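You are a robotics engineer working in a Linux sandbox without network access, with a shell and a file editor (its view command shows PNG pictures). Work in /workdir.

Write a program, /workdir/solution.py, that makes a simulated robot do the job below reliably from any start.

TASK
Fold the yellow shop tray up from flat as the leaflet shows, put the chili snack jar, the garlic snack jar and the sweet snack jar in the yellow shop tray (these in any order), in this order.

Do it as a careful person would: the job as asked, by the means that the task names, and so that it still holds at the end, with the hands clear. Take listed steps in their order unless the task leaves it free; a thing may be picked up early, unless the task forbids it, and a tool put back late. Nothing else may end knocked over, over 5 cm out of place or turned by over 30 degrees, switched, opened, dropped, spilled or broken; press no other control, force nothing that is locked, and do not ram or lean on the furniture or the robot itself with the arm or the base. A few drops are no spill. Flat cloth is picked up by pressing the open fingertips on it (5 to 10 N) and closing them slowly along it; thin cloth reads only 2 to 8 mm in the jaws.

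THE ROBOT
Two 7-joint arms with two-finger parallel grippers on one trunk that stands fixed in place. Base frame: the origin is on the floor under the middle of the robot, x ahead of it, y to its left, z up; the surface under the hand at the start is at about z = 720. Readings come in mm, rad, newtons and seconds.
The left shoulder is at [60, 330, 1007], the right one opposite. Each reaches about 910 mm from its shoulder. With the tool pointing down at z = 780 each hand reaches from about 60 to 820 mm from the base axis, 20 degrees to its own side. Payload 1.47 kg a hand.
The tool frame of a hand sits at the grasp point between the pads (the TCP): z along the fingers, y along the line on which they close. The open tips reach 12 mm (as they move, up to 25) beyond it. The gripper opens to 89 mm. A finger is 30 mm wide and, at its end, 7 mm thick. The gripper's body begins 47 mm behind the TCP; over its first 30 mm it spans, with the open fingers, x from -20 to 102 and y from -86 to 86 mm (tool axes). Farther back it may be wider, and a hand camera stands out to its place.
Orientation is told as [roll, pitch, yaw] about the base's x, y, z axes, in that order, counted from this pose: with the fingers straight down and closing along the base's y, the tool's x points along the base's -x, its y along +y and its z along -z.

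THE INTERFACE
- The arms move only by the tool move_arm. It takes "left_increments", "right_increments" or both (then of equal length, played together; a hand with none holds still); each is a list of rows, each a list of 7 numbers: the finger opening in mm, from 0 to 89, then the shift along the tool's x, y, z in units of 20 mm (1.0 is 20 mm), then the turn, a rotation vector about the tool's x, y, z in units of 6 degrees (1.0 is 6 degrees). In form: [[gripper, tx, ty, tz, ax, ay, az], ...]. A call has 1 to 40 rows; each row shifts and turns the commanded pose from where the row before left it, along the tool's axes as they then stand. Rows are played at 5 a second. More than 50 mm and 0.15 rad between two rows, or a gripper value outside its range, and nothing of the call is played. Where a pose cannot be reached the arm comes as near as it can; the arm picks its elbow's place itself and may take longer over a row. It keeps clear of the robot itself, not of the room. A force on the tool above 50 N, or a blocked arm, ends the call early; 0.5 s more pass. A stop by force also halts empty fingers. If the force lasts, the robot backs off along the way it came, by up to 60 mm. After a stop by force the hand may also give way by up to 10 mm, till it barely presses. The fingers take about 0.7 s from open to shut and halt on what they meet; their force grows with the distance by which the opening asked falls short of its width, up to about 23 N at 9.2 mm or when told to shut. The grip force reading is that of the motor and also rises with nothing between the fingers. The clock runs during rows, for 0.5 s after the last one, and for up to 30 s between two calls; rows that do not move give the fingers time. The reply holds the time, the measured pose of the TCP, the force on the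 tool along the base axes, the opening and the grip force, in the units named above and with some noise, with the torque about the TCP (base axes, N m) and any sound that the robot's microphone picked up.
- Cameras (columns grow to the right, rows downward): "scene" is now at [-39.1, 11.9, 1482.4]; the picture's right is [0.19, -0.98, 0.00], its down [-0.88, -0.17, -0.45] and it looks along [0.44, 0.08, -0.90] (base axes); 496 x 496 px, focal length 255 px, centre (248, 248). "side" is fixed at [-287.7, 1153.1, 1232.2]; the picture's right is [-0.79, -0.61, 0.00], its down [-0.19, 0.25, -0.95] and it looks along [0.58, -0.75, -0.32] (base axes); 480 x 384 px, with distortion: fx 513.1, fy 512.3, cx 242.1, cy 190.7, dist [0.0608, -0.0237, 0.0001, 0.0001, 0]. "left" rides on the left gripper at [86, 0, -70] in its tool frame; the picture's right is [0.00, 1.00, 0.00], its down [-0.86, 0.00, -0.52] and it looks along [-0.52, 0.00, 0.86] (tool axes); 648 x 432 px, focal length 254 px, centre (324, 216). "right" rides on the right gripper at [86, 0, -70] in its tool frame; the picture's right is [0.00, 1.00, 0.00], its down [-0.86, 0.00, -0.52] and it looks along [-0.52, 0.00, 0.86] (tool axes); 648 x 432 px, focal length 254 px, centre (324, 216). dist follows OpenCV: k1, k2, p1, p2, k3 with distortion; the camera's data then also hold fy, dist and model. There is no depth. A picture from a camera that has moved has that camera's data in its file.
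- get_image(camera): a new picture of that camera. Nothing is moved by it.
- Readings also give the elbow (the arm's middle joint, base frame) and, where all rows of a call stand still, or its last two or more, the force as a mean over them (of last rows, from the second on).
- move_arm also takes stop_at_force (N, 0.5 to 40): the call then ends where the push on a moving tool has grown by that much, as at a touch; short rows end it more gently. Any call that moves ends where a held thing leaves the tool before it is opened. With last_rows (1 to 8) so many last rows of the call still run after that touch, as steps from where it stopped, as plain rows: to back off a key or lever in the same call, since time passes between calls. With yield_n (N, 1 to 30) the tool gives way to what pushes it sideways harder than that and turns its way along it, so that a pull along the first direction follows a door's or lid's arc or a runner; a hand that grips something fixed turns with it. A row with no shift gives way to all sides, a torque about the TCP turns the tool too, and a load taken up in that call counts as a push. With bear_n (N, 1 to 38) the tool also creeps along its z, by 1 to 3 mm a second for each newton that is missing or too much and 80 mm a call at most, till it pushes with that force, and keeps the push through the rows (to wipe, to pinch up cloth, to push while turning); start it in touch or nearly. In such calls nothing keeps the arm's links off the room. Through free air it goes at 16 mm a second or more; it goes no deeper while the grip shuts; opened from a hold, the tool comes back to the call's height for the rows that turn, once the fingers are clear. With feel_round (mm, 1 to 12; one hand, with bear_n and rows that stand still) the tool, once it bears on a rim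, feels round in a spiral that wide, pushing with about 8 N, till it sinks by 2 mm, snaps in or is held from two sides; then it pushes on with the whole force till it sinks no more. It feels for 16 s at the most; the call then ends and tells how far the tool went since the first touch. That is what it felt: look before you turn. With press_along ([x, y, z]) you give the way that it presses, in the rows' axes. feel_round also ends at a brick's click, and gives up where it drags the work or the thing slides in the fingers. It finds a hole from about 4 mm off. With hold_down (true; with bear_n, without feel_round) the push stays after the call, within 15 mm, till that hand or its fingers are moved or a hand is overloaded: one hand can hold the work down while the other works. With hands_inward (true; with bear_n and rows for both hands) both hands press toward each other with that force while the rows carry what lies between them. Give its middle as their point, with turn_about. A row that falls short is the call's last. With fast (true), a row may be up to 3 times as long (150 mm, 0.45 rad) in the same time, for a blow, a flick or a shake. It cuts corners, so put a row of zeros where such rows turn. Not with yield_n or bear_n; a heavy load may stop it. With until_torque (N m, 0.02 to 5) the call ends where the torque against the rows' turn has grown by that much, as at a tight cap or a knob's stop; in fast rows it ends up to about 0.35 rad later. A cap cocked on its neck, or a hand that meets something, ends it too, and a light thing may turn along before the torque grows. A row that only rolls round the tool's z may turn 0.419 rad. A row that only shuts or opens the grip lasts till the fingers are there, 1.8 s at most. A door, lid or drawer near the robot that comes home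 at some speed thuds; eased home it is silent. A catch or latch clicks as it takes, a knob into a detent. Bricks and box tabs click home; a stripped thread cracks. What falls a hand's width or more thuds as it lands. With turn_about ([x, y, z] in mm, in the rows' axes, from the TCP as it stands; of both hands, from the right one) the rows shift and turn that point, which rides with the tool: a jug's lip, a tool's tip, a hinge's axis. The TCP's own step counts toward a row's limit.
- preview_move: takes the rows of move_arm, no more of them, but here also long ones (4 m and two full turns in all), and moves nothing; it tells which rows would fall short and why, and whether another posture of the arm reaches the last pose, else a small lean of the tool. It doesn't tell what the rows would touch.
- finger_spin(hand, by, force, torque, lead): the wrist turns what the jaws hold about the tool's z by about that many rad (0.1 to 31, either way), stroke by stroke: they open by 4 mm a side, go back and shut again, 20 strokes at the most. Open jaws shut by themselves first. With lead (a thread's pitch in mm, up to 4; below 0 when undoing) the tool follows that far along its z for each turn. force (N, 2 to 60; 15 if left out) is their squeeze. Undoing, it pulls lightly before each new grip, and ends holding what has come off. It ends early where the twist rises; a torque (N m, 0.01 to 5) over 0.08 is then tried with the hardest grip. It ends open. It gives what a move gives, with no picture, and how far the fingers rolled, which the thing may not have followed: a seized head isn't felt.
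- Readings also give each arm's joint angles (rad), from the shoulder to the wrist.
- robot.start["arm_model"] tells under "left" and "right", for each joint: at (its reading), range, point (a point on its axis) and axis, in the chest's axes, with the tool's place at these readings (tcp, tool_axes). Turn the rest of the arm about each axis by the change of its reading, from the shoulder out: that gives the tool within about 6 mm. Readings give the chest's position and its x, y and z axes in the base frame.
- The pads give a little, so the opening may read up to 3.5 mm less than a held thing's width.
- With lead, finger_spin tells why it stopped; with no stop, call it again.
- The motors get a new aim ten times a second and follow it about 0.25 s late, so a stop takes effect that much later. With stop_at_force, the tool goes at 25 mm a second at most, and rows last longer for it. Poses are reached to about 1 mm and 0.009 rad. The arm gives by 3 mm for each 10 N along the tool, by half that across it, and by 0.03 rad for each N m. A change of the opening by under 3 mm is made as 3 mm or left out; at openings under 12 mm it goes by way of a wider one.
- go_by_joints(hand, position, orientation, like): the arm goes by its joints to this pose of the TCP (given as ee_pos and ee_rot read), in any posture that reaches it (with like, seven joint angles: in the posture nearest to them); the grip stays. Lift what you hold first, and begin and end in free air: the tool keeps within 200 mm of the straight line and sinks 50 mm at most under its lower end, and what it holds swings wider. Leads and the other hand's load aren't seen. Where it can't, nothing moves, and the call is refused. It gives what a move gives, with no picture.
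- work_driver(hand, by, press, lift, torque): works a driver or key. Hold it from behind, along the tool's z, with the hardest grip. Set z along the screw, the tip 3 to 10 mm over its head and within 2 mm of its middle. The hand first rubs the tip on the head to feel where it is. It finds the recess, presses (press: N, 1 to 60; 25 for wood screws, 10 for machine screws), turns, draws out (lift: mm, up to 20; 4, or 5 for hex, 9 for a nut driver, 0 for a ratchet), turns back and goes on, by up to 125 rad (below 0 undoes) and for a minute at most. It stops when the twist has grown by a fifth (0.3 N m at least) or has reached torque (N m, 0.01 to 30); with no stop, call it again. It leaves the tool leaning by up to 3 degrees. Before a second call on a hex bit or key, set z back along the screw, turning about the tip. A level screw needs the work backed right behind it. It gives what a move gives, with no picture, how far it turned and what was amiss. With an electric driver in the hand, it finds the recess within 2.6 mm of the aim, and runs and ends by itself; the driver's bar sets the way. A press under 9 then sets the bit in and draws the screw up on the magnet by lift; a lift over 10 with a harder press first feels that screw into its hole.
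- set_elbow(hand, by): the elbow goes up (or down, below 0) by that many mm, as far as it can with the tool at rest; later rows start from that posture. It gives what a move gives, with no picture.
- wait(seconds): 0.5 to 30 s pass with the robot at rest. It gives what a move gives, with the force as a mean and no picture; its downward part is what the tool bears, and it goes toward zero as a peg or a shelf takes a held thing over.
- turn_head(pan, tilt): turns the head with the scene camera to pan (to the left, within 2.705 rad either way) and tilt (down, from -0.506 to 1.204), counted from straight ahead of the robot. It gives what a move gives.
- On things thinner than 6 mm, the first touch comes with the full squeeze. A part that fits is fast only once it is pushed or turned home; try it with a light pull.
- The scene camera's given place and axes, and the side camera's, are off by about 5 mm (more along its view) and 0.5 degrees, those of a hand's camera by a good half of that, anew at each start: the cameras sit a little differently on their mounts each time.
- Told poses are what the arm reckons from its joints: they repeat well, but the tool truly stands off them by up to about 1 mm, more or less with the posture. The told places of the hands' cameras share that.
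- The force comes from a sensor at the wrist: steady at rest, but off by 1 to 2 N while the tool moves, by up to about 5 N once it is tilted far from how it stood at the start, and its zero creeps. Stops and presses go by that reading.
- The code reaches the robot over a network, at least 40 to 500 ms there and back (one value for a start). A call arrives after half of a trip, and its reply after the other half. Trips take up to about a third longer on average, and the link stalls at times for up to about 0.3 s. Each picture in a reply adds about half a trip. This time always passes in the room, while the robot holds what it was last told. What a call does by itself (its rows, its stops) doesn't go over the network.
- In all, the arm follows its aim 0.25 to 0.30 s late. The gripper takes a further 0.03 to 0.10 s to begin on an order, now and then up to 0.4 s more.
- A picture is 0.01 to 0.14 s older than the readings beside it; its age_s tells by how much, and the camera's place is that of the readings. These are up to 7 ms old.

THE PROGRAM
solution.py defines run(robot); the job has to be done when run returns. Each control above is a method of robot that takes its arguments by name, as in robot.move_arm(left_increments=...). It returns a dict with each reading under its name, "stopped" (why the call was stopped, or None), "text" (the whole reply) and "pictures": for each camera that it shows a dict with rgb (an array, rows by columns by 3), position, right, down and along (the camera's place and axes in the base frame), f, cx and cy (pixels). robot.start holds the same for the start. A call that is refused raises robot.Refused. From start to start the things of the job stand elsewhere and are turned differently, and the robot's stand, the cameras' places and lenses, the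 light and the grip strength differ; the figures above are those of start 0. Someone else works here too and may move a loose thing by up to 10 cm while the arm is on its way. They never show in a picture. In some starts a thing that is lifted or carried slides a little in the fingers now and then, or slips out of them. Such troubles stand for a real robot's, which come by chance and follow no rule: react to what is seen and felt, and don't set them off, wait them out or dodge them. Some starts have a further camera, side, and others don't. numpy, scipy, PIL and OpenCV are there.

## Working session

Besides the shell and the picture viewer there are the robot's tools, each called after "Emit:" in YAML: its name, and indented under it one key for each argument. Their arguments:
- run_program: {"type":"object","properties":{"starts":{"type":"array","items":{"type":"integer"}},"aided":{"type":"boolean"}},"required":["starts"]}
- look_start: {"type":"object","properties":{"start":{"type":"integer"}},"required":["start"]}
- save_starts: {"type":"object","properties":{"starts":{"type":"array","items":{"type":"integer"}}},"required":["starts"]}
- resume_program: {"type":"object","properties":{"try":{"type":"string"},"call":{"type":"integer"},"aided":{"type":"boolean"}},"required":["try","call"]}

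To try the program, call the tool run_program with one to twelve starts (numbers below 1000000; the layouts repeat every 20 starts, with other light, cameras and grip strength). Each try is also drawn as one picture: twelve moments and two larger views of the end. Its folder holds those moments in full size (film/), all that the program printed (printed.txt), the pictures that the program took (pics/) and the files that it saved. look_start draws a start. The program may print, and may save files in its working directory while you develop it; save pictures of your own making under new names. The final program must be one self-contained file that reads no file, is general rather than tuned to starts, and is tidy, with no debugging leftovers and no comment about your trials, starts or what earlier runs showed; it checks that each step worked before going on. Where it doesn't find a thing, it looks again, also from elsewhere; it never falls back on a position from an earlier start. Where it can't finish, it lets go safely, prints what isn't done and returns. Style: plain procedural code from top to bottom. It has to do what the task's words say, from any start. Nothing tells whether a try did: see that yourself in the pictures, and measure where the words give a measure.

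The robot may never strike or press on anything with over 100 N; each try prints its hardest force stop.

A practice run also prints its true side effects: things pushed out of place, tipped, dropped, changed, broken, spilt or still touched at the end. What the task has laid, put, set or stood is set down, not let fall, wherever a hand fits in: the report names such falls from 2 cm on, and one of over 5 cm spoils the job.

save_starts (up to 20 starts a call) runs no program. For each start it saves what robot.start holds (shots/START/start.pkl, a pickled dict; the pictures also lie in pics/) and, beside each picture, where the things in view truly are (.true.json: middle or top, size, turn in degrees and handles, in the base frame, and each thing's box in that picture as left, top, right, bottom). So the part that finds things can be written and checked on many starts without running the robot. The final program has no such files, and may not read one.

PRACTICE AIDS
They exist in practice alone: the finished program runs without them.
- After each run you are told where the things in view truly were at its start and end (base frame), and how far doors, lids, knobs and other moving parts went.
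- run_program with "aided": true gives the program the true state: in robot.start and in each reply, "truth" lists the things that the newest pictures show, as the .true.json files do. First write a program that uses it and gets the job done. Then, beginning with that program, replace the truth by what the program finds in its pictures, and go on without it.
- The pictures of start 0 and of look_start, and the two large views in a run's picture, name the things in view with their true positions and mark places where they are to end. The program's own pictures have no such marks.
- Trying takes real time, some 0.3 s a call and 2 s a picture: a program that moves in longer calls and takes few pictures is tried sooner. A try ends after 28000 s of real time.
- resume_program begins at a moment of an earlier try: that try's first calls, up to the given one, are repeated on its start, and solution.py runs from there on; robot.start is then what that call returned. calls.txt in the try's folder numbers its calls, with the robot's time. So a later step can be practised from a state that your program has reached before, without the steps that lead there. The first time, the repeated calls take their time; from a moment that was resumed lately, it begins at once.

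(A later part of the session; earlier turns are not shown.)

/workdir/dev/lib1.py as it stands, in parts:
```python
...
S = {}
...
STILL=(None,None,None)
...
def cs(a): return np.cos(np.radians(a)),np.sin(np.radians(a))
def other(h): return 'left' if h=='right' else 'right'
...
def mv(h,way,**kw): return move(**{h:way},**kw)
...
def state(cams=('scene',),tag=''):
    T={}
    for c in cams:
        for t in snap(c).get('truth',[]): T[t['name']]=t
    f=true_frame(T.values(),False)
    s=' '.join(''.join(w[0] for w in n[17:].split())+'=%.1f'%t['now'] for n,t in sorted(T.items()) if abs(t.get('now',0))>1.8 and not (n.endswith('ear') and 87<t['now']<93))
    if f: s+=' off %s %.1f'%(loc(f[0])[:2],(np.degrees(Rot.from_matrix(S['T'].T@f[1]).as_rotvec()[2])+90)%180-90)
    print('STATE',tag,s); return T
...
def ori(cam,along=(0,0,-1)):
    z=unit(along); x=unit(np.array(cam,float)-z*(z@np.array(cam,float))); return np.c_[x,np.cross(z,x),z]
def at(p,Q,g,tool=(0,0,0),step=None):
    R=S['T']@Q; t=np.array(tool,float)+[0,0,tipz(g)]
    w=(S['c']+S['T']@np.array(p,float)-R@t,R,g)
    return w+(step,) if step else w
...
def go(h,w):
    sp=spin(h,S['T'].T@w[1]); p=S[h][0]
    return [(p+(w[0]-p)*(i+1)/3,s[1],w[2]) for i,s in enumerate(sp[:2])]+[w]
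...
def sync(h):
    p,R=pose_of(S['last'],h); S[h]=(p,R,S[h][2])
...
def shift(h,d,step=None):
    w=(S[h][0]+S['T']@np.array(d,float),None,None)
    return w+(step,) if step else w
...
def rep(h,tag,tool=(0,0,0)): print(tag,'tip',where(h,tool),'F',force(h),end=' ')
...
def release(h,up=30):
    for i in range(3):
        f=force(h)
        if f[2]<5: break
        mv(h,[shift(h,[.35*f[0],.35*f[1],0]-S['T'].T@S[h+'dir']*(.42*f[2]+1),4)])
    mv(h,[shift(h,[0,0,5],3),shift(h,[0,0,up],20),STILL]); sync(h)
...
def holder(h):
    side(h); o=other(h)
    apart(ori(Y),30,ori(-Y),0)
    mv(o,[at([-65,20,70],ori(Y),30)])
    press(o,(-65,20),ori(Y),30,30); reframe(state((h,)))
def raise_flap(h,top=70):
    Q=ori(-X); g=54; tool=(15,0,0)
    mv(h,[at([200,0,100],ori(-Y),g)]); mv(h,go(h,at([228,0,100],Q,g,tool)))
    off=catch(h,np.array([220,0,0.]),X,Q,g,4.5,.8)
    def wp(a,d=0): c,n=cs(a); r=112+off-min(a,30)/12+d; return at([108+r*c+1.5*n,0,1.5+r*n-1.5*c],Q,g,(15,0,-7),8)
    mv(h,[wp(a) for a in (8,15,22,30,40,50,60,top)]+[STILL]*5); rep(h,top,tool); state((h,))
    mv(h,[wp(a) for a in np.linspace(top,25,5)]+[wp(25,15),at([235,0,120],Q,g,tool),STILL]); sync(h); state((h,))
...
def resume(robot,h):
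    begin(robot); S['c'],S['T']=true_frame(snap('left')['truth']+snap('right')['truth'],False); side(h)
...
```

View /workdir/runs/034_start1/film.png

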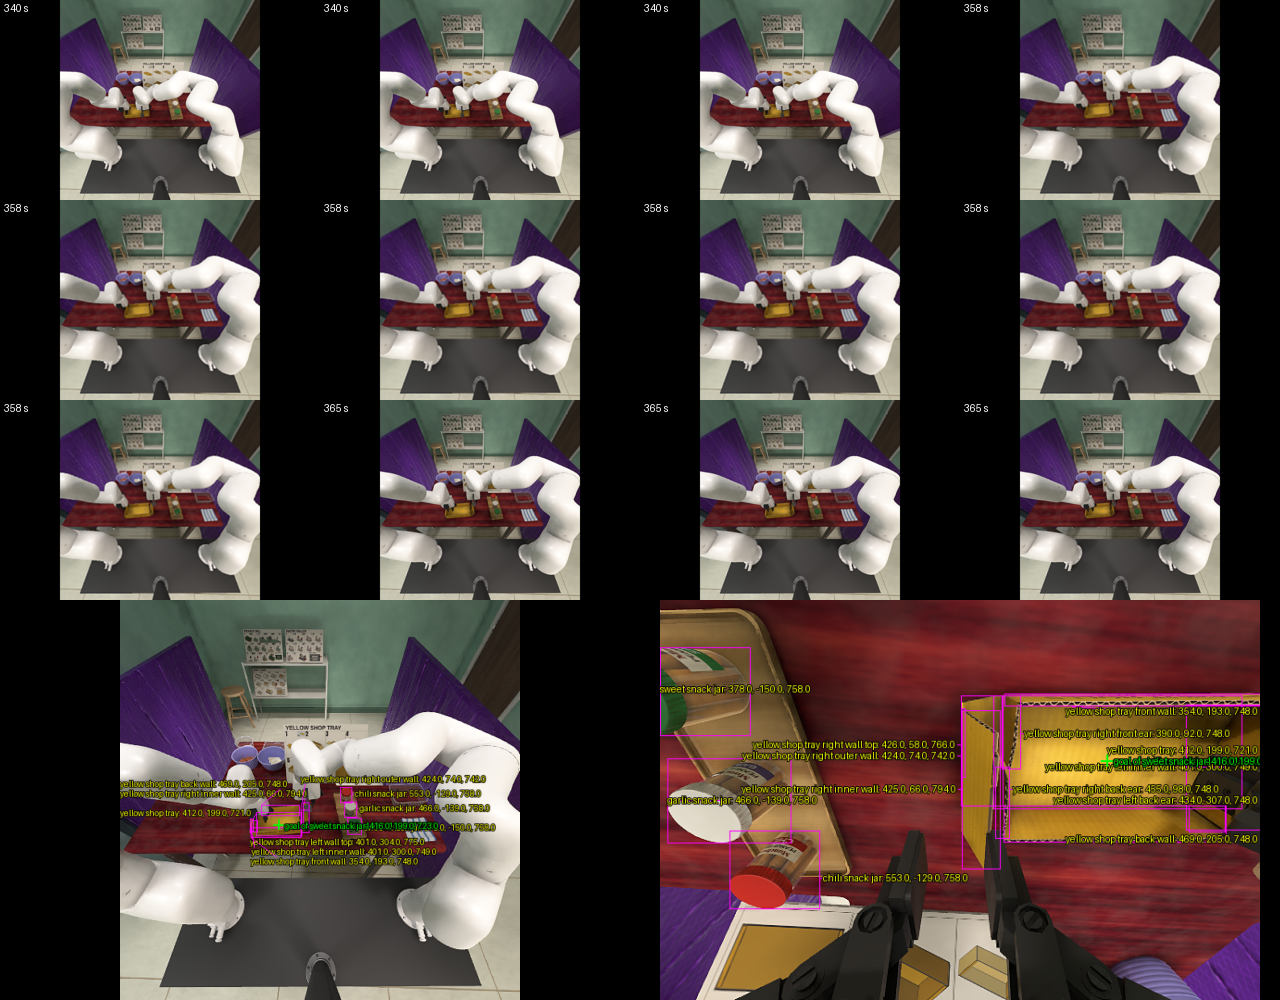

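```bash
cd /workdir; cat runs/036_start1/printed.txt | cut -c1-260; echo; cat runs/032_start1/printed.txt | cut -c1-260; echo; tail -22 runs/031_start1/printed.txt | cut -c1-260
```

```text
STATE  bw=77.7 fw=76.1 row=30.3 off [ 0. -0.] -0.0
up tip [121.   -0.7  96.4] F [ 1.6  0.5 -0.1] 53.2 0.0 STATE  bw=77.6 fw=76.1 riw=5.6 row=86.1 rwt=6.5 off [0.  0.2] -0.0
170 tip [79.7 -0.1 61.5] F [-0.2  0.6  4.1] 34.5 1.5 STATE  bw=77.5 fw=76.4 rfe=105.0 riw=13.7 row=93.1 rwt=64.2 off [0.  0.2] -0.0
in tip [79.2 -0.3 52.6] F [ 0.4 -0.7  7.6] 30.0 1.7 STATE  bw=77.5 fw=76.9 rfe=105.8 riw=42.0 row=93.7 rwt=60.0 off [0.  0.2] -0.0
free tip [80.2 -0.1 51. ] F [ 1.2 -0.6  6.2] 30.0 0.6 STATE  bw=77.5 fw=77.0 rfe=103.4 riw=49.2 row=93.2 rwt=58.5 off [0.  0.2] -0.0
ears tip [-105.2    2.2   51.4] F [-0.3 -0.4  6.4] STATE  fw=89.8 rbe=93.3 rfe=93.4 riw=47.6 row=90.6 rwt=61.9 off [0.1 0.2] -0.0
ears tip [-104.8    0.4   48.8] F [-0.9 -1.7 16.8] STATE  fw=91.9 riw=47.5 row=90.5 rwt=61.9 off [0.1 0.2] -0.0
braced tip [80.6 -0.1 50.8] F [1.  0.6 2.6] 30.0 1.2 STATE  fw=91.9 riw=47.5 row=90.5 rwt=61.9 off [0.1 0.2] -0.0
  NOTE 258.9 ['stopped in row 2 (right hand): the held thing left the tool; the commanded pose is now the measured one']
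a tip [84.4 -0.  46.1] F [-0.4 -0.3  4.1] 27.2 1.7 STATE  fw=91.7 riw=61.3 row=90.1 rwt=63.7 off [0.  0.5] 0.2
  NOTE 262.0 ['stopped in row 5 (right hand): the held thing left the tool; the commanded pose is now the measured one']
b tip [88.   0.9 36.3] F [-1.4 -0.2  3.1] 23.5 1.1 STATE  bw=91.6 riw=81.9 row=89.9 rwt=66.8 off [0.1 0.3] 0.2
low tip [82.6  1.6 11.4] F [ 1.8 -0.2  3. ] 27.2 1.5 STATE  bw=91.6 riw=92.8 row=89.9 rwt=65.4 off [0.1 0.3] 0.2
near tip [96.3  0.5  7.3] F [ 0.8 -1.1  0.1] 13.2 1.5 STATE  fw=91.7 riw=109.8 row=90.3 rwt=65.6 off [0.  0.5] 0.2
97 tip [97.2  0.9  7.5] F [-1.1  0.3 -0.4] 12.8 0.9 STATE  bw=91.6 riw=110.6 row=90.3 rwt=65.6 off [0.1 0.3] 0.2
98 tip [98.5  0.7  7.2] F [-1.1  0.5 -0.2] 12.8 0.8 STATE  fw=91.7 riw=111.9 row=90.3 rwt=65.6 off [0.  0.5] 0.2
99 tip [99.3  0.8  7.3] F [-1.  -1.  -0.2] 12.8 0.8 STATE  bw=91.6 riw=113.0 row=90.3 rwt=65.6 off [0.1 0.3] 0.2
100 tip [100.3   1.2   7.4] F [-0.7  0.6 -0.3] 12.8 0.2 STATE  bw=91.6 riw=114.3 row=90.3 rwt=65.5 off [0.1 0.3] 0.2
101 tip [100.6   0.9   7.6] F [-2.1  0.8 -0.9] 12.8 0.7 STATE  bw=91.6 riw=114.4 row=90.3 rwt=65.4 off [0.  0.1] -0.0
102 tip [100.9   0.4   8.1] F [-3.2  1.2 -0.7] 13.2 1.7 STATE  bw=91.6 riw=114.4 row=90.3 rwt=65.4 off [0.2 0. ] -0.1
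103 tip [101.1   0.4   8.2] F [-3.5  0.3 -0.7] 13.2 2.7 STATE  bw=91.6 riw=114.5 row=90.2 rwt=65.4 off [0.7 0.2] -0.3
open tip [90.7  0.7 89.7] F [ 0.7 -0.5  0. ] 30.0 0.1 STATE  bw=91.8 riw=97.8 row=88.6 rwt=54.8 off [1.  0.2] -0.3

STATE  fw=91.5 lbe=90.1 lfe=90.0 liw=46.8 low=90.0 lwt=89.5 rbe=122.4 rfe=128.2 riw=29.7 row=83.8 rwt=79.2 off [0. 0.] 0.0
40 tip [92.2  0.4 14. ] F [-0.8  0.2  1.3] 40.8 0.4 STATE  fw=91.5 lbe=90.0 lfe=90.0 liw=45.4 low=89.8 lwt=98.3 rbe=122.2 rfe=127.7 riw=29.7 row=83.8 rwt=79.3 off [0. 0.] 0.0
36 tip [93.5  0.4  6.6] F [-1.6 -0.5  0.4] 36.0 0.0 STATE  fw=91.5 lbe=89.9 lfe=89.8 liw=52.3 low=89.7 lwt=98.6 rbe=122.1 rfe=127.3 riw=29.7 row=83.8 rwt=79.4 off [0. 0.] 0.0
29 tip [96.1  0.9  5.7] F [-2.8 -0.8 -1.8] 29.5 1.4 STATE  fw=91.5 lbe=89.5 lfe=89.7 liw=59.5 low=89.5 lwt=98.3 rbe=122.1 rfe=127.1 riw=30.2 row=83.9 rwt=79.0 off [0. 0.] 0.0
23 tip [97.7  0.9  5.7] F [-3.8  0.5  0.1] 24.8 5.2 STATE  fw=91.5 lbe=89.5 lfe=89.5 liw=72.3 low=88.8 lwt=90.4 rbe=122.0 rfe=126.8 riw=30.6 row=84.0 rwt=78.7 off [0. 0.] 0.0
19 tip [100.7   0.9   5.8] F [-0.7 -0.5 -0.1] 18.8 4.8 STATE  fw=91.5 lbe=89.5 lfe=89.5 liw=92.4 low=89.0 lwt=77.3 rbe=122.1 rfe=126.5 riw=30.7 row=84.1 rwt=78.7 off [0. 0.] 0.0
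15 tip [101.7   0.8   7.4] F [-3.   1.2 -2.6] 16.5 5.3 STATE  fw=91.5 lbe=89.5 lfe=89.5 liw=98.3 low=89.2 lwt=73.8 rbe=122.2 rfe=126.3 riw=31.7 row=84.3 rwt=78.0 off [0. 0.] 0.0
11 tip [104.7   0.7   8.3] F [-0.8  0.3 -2.1] 10.5 1.6 STATE  fw=91.6 lbe=89.5 lfe=89.5 liw=108.9 low=89.9 lwt=70.0 rbe=122.5 rfe=126.3 riw=32.1 row=84.6 rwt=77.6 off [0. 0.] 0.0
0 tip [105.    0.4   8. ] F [ 0.1  1.3 -2.8] 9.2 25.3 STATE  fw=91.6 lbe=89.5 lfe=89.6 liw=109.6 low=89.9 lwt=70.5 rbe=122.3 rfe=125.8 riw=32.1 row=84.6 rwt=77.7 off [ 0.2 -0.3] -0.2
down tip [105.2   0.2   4.5] F [ 0.4 -0.1 -0.9] 9.2 25.1 STATE  fw=91.6 lbe=89.5 lfe=89.5 liw=109.1 low=89.9 lwt=71.1 rbe=121.9 rfe=125.2 riw=32.1 row=84.5 rwt=77.9 off [ 0.2 -0.3] -0.2
open tip [104.9   1.1  90.1] F [ 0.3  0.3 -0.1] 30.0 0.1 STATE  fw=91.6 lbe=89.5 lfe=89.5 liw=108.2 low=89.8 lwt=70.6 rbe=121.3 rfe=124.3 riw=32.2 row=84.4 rwt=78.0 off [ 0.2 -0.3] -0.2

18 tip [100.3   2.8  22.6] F [ 4.4 -0.8 17.2] 33.5 STATE  bw=92.5 lbe=86.6 lfe=88.4 rbe=91.1 rfe=91.9 riw=20.7 row=89.6 rwt=72.6 off [0.1 0.1] 0.0
shut tip [100.4   3.   23.2] F [ 2.1 -0.7 19.1] 33.5 STATE  bw=92.5 lbe=86.6 lfe=88.4 rbe=91.1 rfe=91.9 riw=20.8 row=89.4 rwt=72.8 off [0.1 0.1] 0.0
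  NOTE 270.9 ['stopped in row 6 (right hand): the held thing left the tool; the commanded pose is now the measured one']
open tip [105.2  -0.5  90. ] F [ 0.9 -0.6  0.1] 29.2 STATE  bw=92.5 lbe=86.6 lfe=88.5 rbe=91.1 rfe=91.9 riw=10.5 row=75.1 rwt=52.3 off [-0.  -0.1] -0.2
  NOTE 275.7 ['stopped in row 3 (left hand): the held thing left the tool; the commanded pose is now the measured one']
press right [-60.9  17.4  19.5] [-0.6  0.7 11.1] 288.1 [  3. -14.  -6. 152.  -2.  42.   4.] [  55.   37.   -1.  100.   -1.   43. -130.]
STATE  bw=89.5 fw=91.7 lbe=85.8 lfe=87.7 rbe=127.1 rfe=138.2 riw=31.0 row=83.9 rwt=76.8 off [5. 4.] 0.3
table tip [227.3 -28.5   0.3] F [0.2 0.3 1.5] in tip [222.3 -28.8   2.3] F [ 5.2  0.7 -0.2] 
two tip [221.7  29.2   2.3] F [5.7 1.1 0.5] STATE  bw=89.7 fw=91.6 lbe=85.8 liw=2.4 low=2.6 lwt=2.7 rbe=125.9 rfe=135.1 riw=30.3 row=84.0 rwt=77.6 off [-0.  -0.2] 0.0
70 tip [146.3   0.1  98.7] F [ 1.1  0.8 -0.1] STATE  bw=89.8 fw=91.6 lbe=87.4 liw=8.5 low=62.0 lwt=9.3 rbe=125.2 rfe=133.9 riw=30.2 row=84.0 rwt=77.9 off [-0.  -0.4] 0.0
STATE  bw=89.9 fw=91.6 lfe=88.4 low=29.7 rbe=124.7 rfe=132.8 riw=29.9 row=84.0 rwt=78.3 off [-0.  -0.4] 0.0
up tip [148.3   0.2  97.6] F [ 1.   0.7 -0.2] 53.2 STATE  bw=90.1 fw=91.6 lbe=89.2 liw=5.6 low=85.7 lwt=6.4 rbe=123.8 rfe=130.7 riw=29.7 row=84.0 rwt=78.9 off [-0.1 -0.6] 0.2
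160 tip [100.6   0.5  66.6] F [ 1.  -1.   2.2] 53.5 STATE  fw=91.6 lbe=90.1 lfe=90.0 liw=12.6 low=90.5 lwt=62.9 rbe=123.3 rfe=129.9 riw=29.6 row=83.9 rwt=79.1 off [ 0.  -0.7] 0.3
52 tip [90.2  0.5 54.4] F [0.9 0.7 2.8] 54.5 STATE  fw=91.6 lbe=90.1 lfe=90.0 liw=19.9 low=90.1 lwt=69.1 rbe=123.1 rfe=129.4 riw=29.6 row=83.9 rwt=79.2 off [ 0.  -0.7] 0.3
38 tip [91.   0.1 40.8] F [-0.2  0.6  3.7] 49.5 STATE  fw=91.6 lbe=90.1 lfe=90.0 liw=41.9 low=89.6 lwt=72.4 rbe=122.8 rfe=128.9 riw=29.6 row=83.9 rwt=79.2 off [ 0.  -0.7] 0.3
26 tip [93.9 -0.2 27.8] F [-0.8  0.2  1.5] 37.5 STATE  fw=91.5 lbe=90.1 lfe=90.0 liw=46.8 low=90.0 lwt=89.4 rbe=122.4 rfe=128.2 riw=29.7 row=83.8 rwt=79.2 off [ 0.  -0.7] 0.3
16 tip [97.3  0.1 18.6] F [-1.4 -0.2  2.5] 26.0 STATE  fw=91.5 lbe=89.9 lfe=89.9 liw=55.6 low=90.4 lwt=99.3 rbe=122.3 rfe=127.9 riw=29.7 row=83.8 rwt=79.3 off [ 0.  -0.7] 0.3
18 tip [99.1  0.1 17.6] F [-3.9  3.1 10.1] 22.5 STATE  fw=91.5 lbe=89.5 lfe=89.5 liw=63.4 low=88.9 lwt=96.7 rbe=122.1 rfe=127.5 riw=29.7 row=83.8 rwt=79.3 off [ 0.  -0.7] 0.3
shut tip [99.9 -0.1 18.3] F [-7.2  6.6 18.3] 20.8 STATE  fw=91.5 lbe=89.5 lfe=89.5 liw=72.8 low=88.8 lwt=90.1 rbe=121.7 rfe=126.9 riw=29.7 row=83.7 rwt=79.5 off [ 0.  -0.7] 0.3
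open tip [104.7   0.1  91.4] F [0.1 0.3 0.1] 30.0 STATE  fw=91.6 lbe=89.4 lfe=89.1 liw=45.0 low=51.4 lwt=52.6 rbe=121.8 rfe=126.4 riw=29.9 row=84.0 rwt=79.5 off [ 0.  -0.7] 0.3
  NOTE 340.2 ['stopped in row 1 (right hand): the held thing left the tool; the commanded pose is now the measured one']
STATE  fw=80.2 lbe=89.4 lfe=89.1 liw=44.9 low=51.0 lwt=52.5 rbe=91.1 rfe=92.0 riw=13.5 row=50.8 rwt=43.6 off [-4.1 -2.5] 0.5
```

```bash
cd /workdir; python tt.py | grep -E "now|pivot" | head -40; cat >> dev/lib1.py <<'EOF'
def brace(h,u=-105):
    Q=ori(-X); o=other(h)
    mv(h,[at([-120,0,125],ori(Y),30)]); mv(h,go(h,at([-70,0,115],Q,72))+[at([-70,0,8],Q,72),STILL]); sync(h)
    mv(h,[shift(h,[0,0,-9],.7)],stop_at_force=3); rep(h,'floor'); print(S['last'][h+'_wrist_torque'])
    mv(h,[at([-70,0,70],Q,72),at([u,0,70],Q,89),at([u,0,60],Q,89),STILL])
    mv(h,[at([u,0,54,],Q,89,step=2)]); rep(h,'ears'); state((h,o))
    for w,g in ((53,82),(52.5,76),(52,72),(51.5,72),(51,72)):
        mv(h,[at([u,0,w],Q,g),STILL,STILL]); rep(h,w); state((h,o))
def roll(h,prop,v=0):
    Q=ori(-Y); g=54; o=other(h)
    def A(u,w,g,st=8): return at([u+g/2,v,w],Q,g,step=st)
    def P(c,r,a): return A(c[0]+r*cs(a)[0]+13,c[1]+r*cs(a)[1]-7,g)
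    def st(t): rep(h,t,(0,S['last'][h+'_width']/2,0)); print(S['last'][h+'_width'],S['last'][h+'_gripper_force'],end=' '); state((h,))
    mv(h,go(h,A(232,120,0,25))+[A(232,35,0,20)])
    if prop: release(o,80); st('free'); brace(o); st('braced')
    mv(h,[A(108+102*cs(a)[0]+20,102*cs(a)[1]-6,0) for a in (35,45,55,65)]+[P((108,1.5),102,75),P((108,1.5),102,90)]); st('up')
    mv(h,[P((104,56),46,a) for a in (105,115,130,140,150,160)]); st(160)
    for u,w,k in ((64,52,54),(68,38,48),(72,26,40),(72,14,40),(76,8,36),(82,7.5,29),(87,7.5,23),(91,8,19),(95,8,15),(96,8,12)):
        mv(h,[A(u,w,k,4)]); st(w)
    for u in (97,98,99,100,101,102,103):
        r=mv(h,[A(u,8,12,.25)]); st(u)
        if 'click' in r['text']: break
    mv(h,[A(90,8,30),STILL,STILL,A(90,90,30,20)]); st('open')
EOF
cat > dev/e29.py <<'EOF'
def run(robot):
    resume(robot,'right'); state(('right',))
    roll('right',True); release('left',60); state(('left','right'))
EOF
cat dev/lib1.py dev/e29.py > solution.py
```

```text
back wall now 15 [ 0. 90.  0.] 0.0
back wall pivot 15 [ 0.2 56.6  0. ] 0.4
front wall now 18 [ 0. 90.  0.] 0.0
front wall pivot 18 [ -0.2 -56.5   0. ] 0.5
left back ear now 15 [ 0. 90.  0.] 0.0
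left back ear pivot 15 [-104.7   83.8    0. ] 0.8
left front ear now 19 [ 0. 90.  0.] 0.0
left front ear pivot 19 [-105.   -83.6    0. ] 0.6
left inner wall now 13 [ 0. 90.  0.] 0.0
left inner wall pivot 13 [-1.679e+02  1.000e-01  0.000e+00] 1.2
left outer wall now 20 [ 0. 90.  0.] 0.0
left outer wall pivot 20 [-108.2    0.3    0. ] 0.8
left wall top now 15 [ 0. 90.  0.] 0.0
left wall top pivot 15 [-161.2    0.4    0. ] 0.9
right back ear now 13 [ 0. 90.  0.] 0.0
right back ear pivot 13 [105.   83.5   0. ] 0.7
right front ear now 14 [ 0. 90.  0.] 0.0
right front ear pivot 14 [104.8 -84.1   0. ] 0.6
right inner wall now 11 [ 0. 90.  0.] 0.0
right inner wall pivot 11 [168.1  -0.2   0. ] 0.9
right outer wall now 16 [ 0. 90.  0.] 0.0
right outer wall pivot 16 [108.3  -0.3   0. ] 0.7
right wall top now 9 [ 0. 90.  0.] 0.0
right wall top pivot 9 [161.2  -0.2   0. ] 0.9
```

Emit:
resume_program:
  try: "031_start1"
  call: 104
  aided: true

```text
start 1: the program ran to its end; ended at 294 s after 73 calls; force stops 0; side effects: none; picture: runs/037_start1/film.png
truly, at the start (base frame, mm): yellow shop tray middle [503.0, 183.0, 721.0], turned -84.0 degrees; chili snack jar middle [553.0, -129.0, 758.0], turned -83.0 degrees; yellow shop tray inside top [507.0, 183.0, 723.0], turned -84.0 degrees; garlic snack jar middle [466.0, -139.0, 758.0], turned -83.0 degrees; sweet snack jar middle [378.0, -150.0, 758.0], turned -83.0 degrees; jar board middle [466.0, -139.0, 726.0], turned -83.0 degrees; yellow shop tray right inner wall middle [522.0, -11.0, 721.0], turned to -0.0 degrees (shut 90.0, open 0.0); yellow shop tray right wall top middle [519.0, 19.0, 721.0], turned to -0.0 degrees (shut 90.0, open 0.0); yellow shop tray front wall middle [421.0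, 175.0, 721.0], turned to -0.0 degrees (shut 90.0, open 0.0); yellow shop tray right front ear middle [435.0, 46.0, 721.0], turned to 0.0 degrees (shut 90.0, open 0.0); yellow shop tray left front ear middle [409.0, 304.0, 721.0], turned to -0.0 degrees (shut 90.0, open 0.0); yellow shop tray right outer wall middle [516.0, 48.0, 721.0], turned to 0.0 degrees (shut 90.0, open 0.0); yellow shop tray left outer wall middle [490.0, 317.0, 721.0], turned to 0.0 degrees (shut 90.0, open 0.0); yellow shop tray left wall top middle [487.0, 347.0, 721.0], turned to -0.0 degrees (shut 90.0, open 0.0); yellow shop tray back wall middle [586.0, 191.0, 721.0], turned to -0.0 degrees (shut 90.0, open 0.0); yellow shop tray left inner wall middle [485.0, 376.0, 721.0], turned to -0.0 degrees (shut 90.0, open 0.0)
truly, at the end (base frame, mm): yellow shop tray middle [417.0, 203.0, 721.0], turned -85.0 degrees; chili snack jar middle [553.0, -129.0, 758.0], turned -83.0 degrees; yellow shop tray inside top [421.0, 203.0, 723.0], turned -85.0 degrees; garlic snack jar middle [466.0, -139.0, 758.0], turned -83.0 degrees; sweet snack jar middle [378.0, -150.0, 758.0], turned -83.0 degrees; yellow shop tray right wall top middle [427.0, 98.0, 776.0], turned to 70.1 degrees (shut 90.0, open 0.0); yellow shop tray right inner wall middle [427.0, 103.0, 751.0], turned to 106.6 degrees (shut 90.0, open 0.0); yellow shop tray right outer wall middle [427.0, 95.0, 748.0], turned to 89.6 degrees (shut 90.0, open 0.0); yellow shop tray right front ear middle [394.0, 95.0, 748.0], turned to 89.5 degrees (shut 90.0, open 0.0); yellow shop tray right back ear middle [460.0, 101.0, 748.0], turned to 89.5 degrees (shut 90.0, open 0.0); yellow shop tray left back ear middle [441.0, 317.0, 748.0],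 turned to 76.2 degrees (shut 90.0, open 0.0); yellow shop tray left front ear middle [373.0, 309.0, 748.0], turned to 79.1 degrees (shut 90.0, open 0.0); yellow shop tray left outer wall middle [404.0, 337.0, 722.0], turned to 0.5 degrees (shut 90.0, open 0.0); yellow shop tray left wall top middle [401.0, 367.0, 722.0], turned to -0.0 degrees (shut 90.0, open 0.0); yellow shop tray front wall middle [359.0, 197.0, 748.0], turned to 86.7 degrees (shut 90.0, open 0.0); yellow shop tray back wall middle [475.0, 208.0, 748.0], turned to 86.3 degrees (shut 90.0, open 0.0)
truly, parts that move: yellow shop tray right inner wall turns from 90 (shut) to 0 (open) degrees: -0 at the start, -0 to 107.3 on the way, 106.6 at the end; yellow shop tray right wall top turns from 90 (shut) to 0 (open) degrees: -0 at the start, -0 to 98.5 on the way, 70.1 at the end; yellow shop tray front wall turns from 90 (shut) to 0 (open) degrees: -0 at the start, -0 to 86.7 on the way, 86.7 at the end; yellow shop tray right front ear turns from 90 (shut) to 0 (open) degrees: 0 at the start, 0 to 91.9 on the way, 89.5 at the end; yellow shop tray left front ear turns from 90 (shut) to 0 (open) degrees: -0 at the start, -0 to 91.8 on the way, 79.1 at the end; yellow shop tray right outer wall turns from 90 (shut) to 0 (open) degrees: 0 at the start, 0 to 90.6 on the way, 89.6 at the end; yellow shop tray left outer wall turns from 90 (shut) to 0 (open) degrees: 0 at the start, 0 to 0.5 on the way, 0.5 at the end; yellow shop tray left wall top turns from 90 (shut) to 0 (open) degrees: -0 at the start, -0 to -0 on the way, -0 at the end
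0.5  97.5] F [ 1.2  0.2 -0.1] 54.5 0.0 STATE  bw=84.6 riw=5.5 row=84.9 rwt=6.1 off [-2.1 -0.8] -0.0
160 tip [73.3 -0.2 66.6] F [1.3 0.3 2.4] 54.8 0.0 STATE  bw=84.5 riw=12.6 row=90.6 rwt=62.6 off [-2.  -0.5] 0.2
52 tip [63.3 -0.9 53.5] F [1.6 0.1 2.1] 54.8 0.0 STATE  fw=85.5 riw=10.4 row=90.6 rwt=81.9 off [-2.1 -0.6] 0.2
38 tip [67.  -0.6 41.2] F [ 0.8 -0.7  3.2] 48.5 0.4 STATE  fw=85.5 riw=18.9 row=90.5 rwt=94.8 off [-2.1 -0.6] 0.2
26 tip [71.   0.5 28.9] F [ 0.3 -0.2  3. ] 40.5 0.4 STATE  bw=85.7 fw=86.0 riw=34.6 row=90.2 rwt=97.8 off [-2.  -0.6] 0.2
14 tip [70.8  0.  16.1] F [-0.5 -0.3  2.1] 40.5 0.9 STATE  bw=85.8 fw=86.1 riw=45.4 row=90.1 rwt=98.3 off [-2.  -0.6] 0.2
8 tip [76.  -0.2  9.7] F [-0.2  0.1  2. ] 35.5 0.4 STATE  bw=85.9 fw=86.2 riw=53.4 row=90.1 rwt=98.5 off [-1.  -0.7] 0.2
7.5 tip [80.9 -0.3  8.9] F [-1.4 -0.5 -0.1] 29.2 0.6 STATE  bw=85.9 fw=86.2 riw=59.1 row=89.9 rwt=98.1 off [-0.2 -0.8] 0.3
7.5 tip [85.  -0.7  8.6] F [-1.7 -0.6 -0.2] 25.5 8.9 STATE  fw=86.2 lbe=86.3 riw=67.0 row=88.8 rwt=94.1 off [ 0.9 -0.9] 0.2
8 tip [94.6  0.1  9.2] F [ 3.4 -0.3  0.1] 14.8 15.6 STATE  fw=86.0 riw=106.4 row=89.6 rwt=69.8 off [-1.1 -0.5] 0.2
8 tip [95.  -0.3  9.4] F [ 0.5  0.2 -0.1] 14.8 0.1 STATE  fw=86.0 riw=107.3 row=89.7 rwt=70.1 off [-1.1 -0.5] 0.2
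8 tip [96.4 -0.3  9.3] F [ 2.7 -0.6  0.4] 12.0 0.9 STATE  fw=86.0 riw=107.1 row=89.7 rwt=70.1 off [-1.1 -0.5] 0.2
97 tip [96.4 -0.3  9.3] F [ 1.6  0.2 -0.3] 12.0 0.4 STATE  fw=86.0 riw=107.0 row=89.6 rwt=70.1 off [-1.1 -0.5] 0.2
98 tip [96.7 -0.6  9.6] F [-1.1 -0.5  0.3] 12.0 0.7 STATE  fw=86.0 riw=106.3 row=89.6 rwt=70.7 off [-1.1 -0.5] 0.2
99 tip [98.  -0.8  9.4] F [-2.5 -0.2  0. ] 12.5 1.8 STATE  fw=86.0 lbe=86.2 riw=106.3 row=89.6 rwt=70.7 off [-0.1 -1. ] -0.0
100 tip [98.5 -0.4  9.4] F [-2.4 -0.1 -0.1] 12.5 2.0 STATE  fw=86.0 lbe=85.3 riw=106.3 row=89.6 rwt=70.7 off [ 0.7 -0.6] 0.3
101 tip [99.7 -0.7  9.4] F [-2.7  0.1 -0.1] 12.5 1.3 STATE  fw=86.0 lbe=82.0 lfe=85.1 riw=106.3 row=89.6 rwt=70.7 off [ 1.9 -0.7] 0.2
102 tip [100.7  -0.7   9.4] F [-2.6  0.2 -0.1] 12.5 2.0 STATE  fw=86.0 lbe=79.7 lfe=83.0 riw=106.3 row=89.6 rwt=70.7 off [ 2.9 -0.8] 0.2
103 tip [101.4  -0.7   9.5] F [-2.8  0.2  0. ] 12.5 1.8 STATE  fw=86.0 lbe=77.5 lfe=81.1 riw=106.3 row=89.6 rwt=70.7 off [ 3.7 -0.9] 0.3
open tip [90.1 -0.3 91.1] F [ 0.3 -0.3  0.3] 30.5 0.1 STATE  bw=86.3 lbe=76.2 lfe=79.1 riw=106.7 row=89.6 rwt=70.1 off [ 4. -1.] 0.2
STATE  bw=86.3 fw=86.7 lbe=76.2 lfe=79.1 riw=106.6 row=89.6 rwt=70.1 off [ 4. -1.] 0.2
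```

```bash
cd /workdir; head -13 runs/037_start1/printed.txt | cut -c1-200; tail -4 runs/037_start1/calls.txt | cut -c1-150; cat >> dev/lib1.py <<'EOF'
def seat(h,u=101):
    Q=ori(-Y)
    def st(t): rep(h,t); print(S['last'][h+'_width'],S['last'][h+'_gripper_force'],end=' '); state((h,))
    mv(h,[at([104.7,0,90],Q,30),at([104.7,0,9],Q,30,step=15),STILL,at([104.7,0,9],Q,0),STILL]); st('pinch')
    mv(h,[at([104.7,0,9],Q,30),STILL,at([104.7,0,75],Q,30,step=15),at([u,0,75],Q,0),STILL,STILL,at([u,0,63],Q,0)]); st('over')
    for w in (59,57,55,53,50,47):
        r=mv(h,[at([u,0,w],Q,0,step=1.5),STILL]); st(w)
        if 'click' in r['text']: break
    mv(h,[at([u,0,60],Q,0,step=4),at([u,0,100],Q,0)]); st('off')
EOF
cat > dev/e30.py <<'EOF'
def run(robot):
    resume(robot,'right'); state(('right',))
    seat('right')
    holder('left'); raise_flap('left'); roll('left',False); seat('left'); release('right',80); state(('left','right'))
EOF
cat dev/lib1.py dev/e30.py > solution.py
```

```text
STATE  bw=77.7 fw=76.1 row=30.3 off [ 0. -0.] -0.0
free tip [231.3   0.3  34.5] F [ 0.5 -0.1  0.2] 0.0 20.7 STATE  bw=77.6 fw=76.1 row=30.1 off [-0.  -0.6] 0.2
floor tip [-69.8   0.4   3.3] F [-0.2 -0.3  1.1] [-0.01, 0.01, -0.01]
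ears tip [-104.8    0.1   54.7] F [-0.3  0.3  2.4] STATE  bw=77.6 fw=76.3 row=30.1 off [-0.  -0.6] 0.2
53 tip [-104.7    0.2   53.8] F [-0.1  0.3  3.1] STATE  bw=80.6 fw=80.8 row=30.1 off [-0.  -0.6] 0.2
52.5 tip [-105.     0.7   53.6] F [0.1 0.6 2.7] STATE  bw=85.5 fw=85.7 row=30.1 off [-0.  -0.6] 0.2
52 tip [-105.     0.6   52.4] F [-0.1  0.5  2.7] STATE  bw=85.5 fw=85.7 row=30.1 off [-0.  -0.6] 0.2
51.5 tip [-105.     0.6   52.4] F [0.1 0.5 2.7] STATE  bw=85.5 fw=85.7 row=30.1 off [-0.  -0.6] 0.2
51 tip [-105.     0.6   52.4] F [0.  0.3 2.8] STATE  bw=85.5 fw=85.7 row=30.1 off [-0.  -0.6] 0.2
braced tip [231.4   0.3  34.5] F [ 0.5 -0.3  0.2] 0.0 20.4 STATE  bw=85.5 fw=85.7 row=30.1 off [-0.  -0.6] 0.2
up tip [120.8  -0.5  97.5] F [ 1.2  0.2 -0.1] 54.5 0.0 STATE  bw=84.6 riw=5.5 row=84.9 rwt=6.1 off [-2.1 -0.8] -0.0
160 tip [73.3 -0.2 66.6] F [1.3 0.3 2.4] 54.8 0.0 STATE  bw=84.5 riw=12.6 row=90.6 rwt=62.6 off [-2.  -0.5] 0.2
52 tip [63.3 -0.9 53.5] F [1.6 0.1 2.1] 54.8 0.0 STATE  fw=85.5 riw=10.4 row=90.6 rwt=81.9 off [-2.1 -0.6] 0.2
174 291.6 s get_image
175 293.5 s move_arm
176 293.6 s get_image
177 293.7 s get_image
```

```bash
cd /workdir; tail -5 solution.py
```

```text
    mv(h,[at([u,0,60],Q,0,step=4),at([u,0,100],Q,0)]); st('off')
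def run(robot):
    resume(robot,'right'); state(('right',))
    seat('right')
    holder('left'); raise_flap('left'); roll('left',False); seat('left'); release('right',80); state(('left','right'))
```

Emit:
resume_program:
  try: "037_start1"
  call: 175
  aided: true

```text
start 1: the program ran to its end; ended at 400 s after 92 calls; force stops 0; side effects: none; picture: runs/038_start1/film.png
truly, at the start (base frame, mm): yellow shop tray middle [503.0, 183.0, 721.0], turned -84.0 degrees; chili snack jar middle [553.0, -129.0, 758.0], turned -83.0 degrees; yellow shop tray inside top [507.0, 183.0, 723.0], turned -84.0 degrees; garlic snack jar middle [466.0, -139.0, 758.0], turned -83.0 degrees; sweet snack jar middle [378.0, -150.0, 758.0], turned -83.0 degrees; jar board middle [466.0, -139.0, 726.0], turned -83.0 degrees; yellow shop tray right inner wall middle [522.0, -11.0, 721.0], turned to -0.0 degrees (shut 90.0, open 0.0); yellow shop tray right wall top middle [519.0, 19.0, 721.0], turned to -0.0 degrees (shut 90.0, open 0.0); yellow shop tray front wall middle [421.0, 175.0, 721.0], turned to -0.0 degrees (shut 90.0, open 0.0); yellow shop tray right front ear middle [435.0, 46.0, 721.0], turned to 0.0 degrees (shut 90.0, open 0.0); yellow shop tray left front ear middle [409.0, 304.0, 721.0], turned to -0.0 degrees (shut 90.0, open 0.0); yellow shop tray right outer wall middle [516.0, 48.0, 721.0], turned to 0.0 degrees (shut 90.0, open 0.0); yellow shop tray left outer wall middle [490.0, 317.0, 721.0], turned to 0.0 degrees (shut 90.0, open 0.0); yellow shop tray left wall top middle [487.0, 347.0, 721.0], turned to -0.0 degrees (shut 90.0, open 0.0); yellow shop tray back wall middle [586.0, 191.0, 721.0], turned to -0.0 degrees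 (shut 90.0, open 0.0); yellow shop tray left inner wall middle [485.0, 376.0, 721.0], turned to -0.0 degrees (shut 90.0, open 0.0)
truly, at the end (base frame, mm): yellow shop tray middle [417.0, 199.0, 721.0], turned -85.0 degrees; chili snack jar middle [553.0, -129.0, 758.0], turned -83.0 degrees; yellow shop tray inside top [421.0, 200.0, 723.0], turned -85.0 degrees; garlic snack jar middle [466.0, -139.0, 758.0], turned -83.0 degrees; sweet snack jar middle [378.0, -150.0, 758.0], turned -83.0 degrees; yellow shop tray left wall top middle [408.0, 304.0, 775.0], turned to 80.5 degrees (shut 90.0, open 0.0); yellow shop tray right wall top middle [427.0, 95.0, 775.0], turned to 88.7 degrees (shut 90.0, open 0.0); yellow shop tray right inner wall middle [426.0, 98.0, 749.0], turned to 90.5 degrees (shut 90.0, open 0.0); yellow shop tray right front ear middle [395.0, 92.0, 747.0], turned to 89.5 degrees (shut 90.0, open 0.0); yellow shop tray left inner wall middle [408.0, 300.0, 750.0], turned to 98.6 degrees (shut 90.0, open 0.0); yellow shop tray right outer wall middle [427.0, 91.0, 748.0], turned to 89.4 degrees (shut 90.0, open 0.0); yellow shop tray left outer wall middle [407.0, 308.0, 748.0], turned to 89.5 degrees (shut 90.0, open 0.0); yellow shop tray left back ear middle [440.0, 307.0, 747.0], turned to 89.5 degrees (shut 90.0, open 0.0); yellow shop tray left front ear middle [376.0, 301.0, 747.0], turned to 89.5 degrees (shut 90.0, open 0.0); yellow shop tray front wall middle [360.0, 194.0, 748.0], turned to 89.2 degrees (shut 90.0, open 0.0); yellow shop tray back wall middle [474.0, 205.0, 748.0], turned to 89.2 degrees (shut 90.0, open 0.0)
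truly, parts that move: yellow shop tray right inner wall turns from 90 (shut) to 0 (open) degrees: -0 at the start, -0 to 109.9 on the way, 90.5 at the end; yellow shop tray right wall top turns from 90 (shut) to 0 (open) degrees: -0 at the start, -0 to 98.5 on the way, 88.7 at the end; yellow shop tray front wall turns from 90 (shut) to 0 (open) degrees: -0 at the start, -0 to 89.2 on the way, 89.2 at the end; yellow shop tray right front ear turns from 90 (shut) to 0 (open) degrees: 0 at the start, 0 to 91.9 on the way, 89.5 at the end; yellow shop tray left front ear turns from 90 (shut) to 0 (open) degrees: -0 at the start, -0 to 91.8 on the way, 89.5 at the end; yellow shop tray right outer wall turns from 90 (shut) to 0 (open) degrees: 0 at the start, 0 to 90.6 on the way, 89.4 at the end; yellow shop tray left outer wall turns from 90 (shut) to 0 (open) degrees: 0 at the start, 0 to 90.5 on the way, 89.5 at the end; yellow shop tray left wall top turns from 90 (shut) to 0 (open) degrees: -0 at the start, -0 to 99.6 on the way, 80.5 at the end
7] 13.5 4.6 STATE  bw=87.8 fw=87.8 liw=104.3 low=89.5 lwt=70.4 riw=90.6 row=89.3 rwt=88.6 off [-1.  -0.3] -0.2
97 tip [95.1 -0.2  8.6] F [-2.3  1.5  3.5] 13.5 4.9 STATE  bw=87.8 fw=87.8 liw=104.4 low=89.5 lwt=70.4 riw=90.6 row=89.3 rwt=88.6 off [-1.  -0.3] -0.2
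98 tip [95.2 -0.2  8.5] F [-4.4  1.6  3.4] 13.5 4.3 STATE  bw=87.8 fw=87.8 liw=104.6 low=89.5 lwt=70.3 riw=90.6 row=89.3 rwt=88.6 off [-1.  -0.3] -0.2
99 tip [95.5 -0.2  8.6] F [-8.7  0.2  2.1] 13.2 4.4 STATE  bw=87.8 fw=87.8 liw=104.9 low=89.5 lwt=70.2 riw=90.6 row=89.3 rwt=88.6 off [-1.  -0.3] -0.2
  NOTE 373.3 ['stopped in row 4 (left hand): the held thing left the tool; the commanded pose is now the measured one']
100 tip [96.5  0.2  8.5] F [-8.1  0.1  1.6] 12.8 3.9 STATE  bw=87.8 fw=87.8 liw=106.6 low=89.6 lwt=69.8 riw=90.6 row=89.3 rwt=88.6 off [-1.  -0.3] -0.2
101 tip [98.   0.   8.3] F [-7.7  0.2  2. ] 12.8 4.1 STATE  bw=87.8 fw=87.8 liw=108.0 low=89.8 lwt=69.7 riw=90.6 row=89.3 rwt=88.6 off [-1.  -0.3] -0.2
102 tip [98.4  0.   8.3] F [-8.   0.   2.1] 12.8 4.1 STATE  bw=87.8 fw=87.8 liw=108.8 low=89.8 lwt=69.5 riw=90.6 row=89.3 rwt=88.6 off [-1.  -0.3] -0.2
103 tip [99.7  0.2  8.2] F [-8.7  0.4  1.7] 13.2 4.6 STATE  bw=87.8 fw=87.8 liw=108.6 low=89.9 lwt=71.6 riw=90.6 row=89.3 rwt=88.6 off [-1.  -0.3] -0.2
open tip [90.9 -0.5 90.2] F [-0.3 -0.2 -0.3] 30.0 0.0 STATE  bw=87.8 fw=87.8 liw=102.5 low=89.6 lwt=76.5 riw=90.6 row=89.3 rwt=88.7 off [-1.  -0.3] -0.2
pinch tip [104.4   0.2   8.9] F [-3.1  0.2  0.3] 9.2 28.6 STATE  bw=87.8 fw=87.8 liw=102.6 low=89.7 lwt=77.8 riw=90.6 row=89.3 rwt=88.7 off [-1.   0.1] 0.0
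over tip [101.5  -0.5  62.8] F [-0.2  0.1  0.3] 0.0 20.2 STATE  bw=87.8 fw=87.8 liw=101.1 low=89.6 lwt=78.0 riw=90.6 row=89.3 rwt=88.7 off [-1.   0.1] 0.0
59 tip [101.5  -1.   59.3] F [-0.1  0.2  0.2] 0.0 21.1 STATE  bw=87.8 fw=87.8 liw=101.1 low=89.6 lwt=78.0 riw=90.6 row=89.3 rwt=88.7 off [-1.   0.1] 0.0
57 tip [101.6  -0.7  57.4] F [-0.1  0.   0.2] 0.0 20.8 STATE  bw=87.8 fw=87.8 liw=99.6 low=89.5 lwt=79.5 riw=90.6 row=89.3 rwt=88.7 off [-1.   0.1] 0.0
  NOTE 392.4 ['heard: click, click']
55 tip [101.5  -0.9  57. ] F [-0.2  0.3  3.2] 0.0 22.1 STATE  bw=88.1 fw=88.1 liw=98.6 low=89.5 lwt=80.5 riw=90.6 row=89.3 rwt=88.7 off [-1.   0.1] 0.0
off tip [101.5  -0.1 100.1] F [-0.1  0.4  0.2] 0.0 21.2 STATE  bw=88.6 fw=88.6 liw=98.6 low=89.5 lwt=80.5 riw=90.6 row=89.3 rwt=88.7 off [-1.   0.1] 0.0
STATE  bw=89.2 fw=89.2 liw=98.6 low=89.5 lwt=80.5 riw=90.5 row=89.4 rwt=88.7 off [-1.6  0.1] 0.1
```

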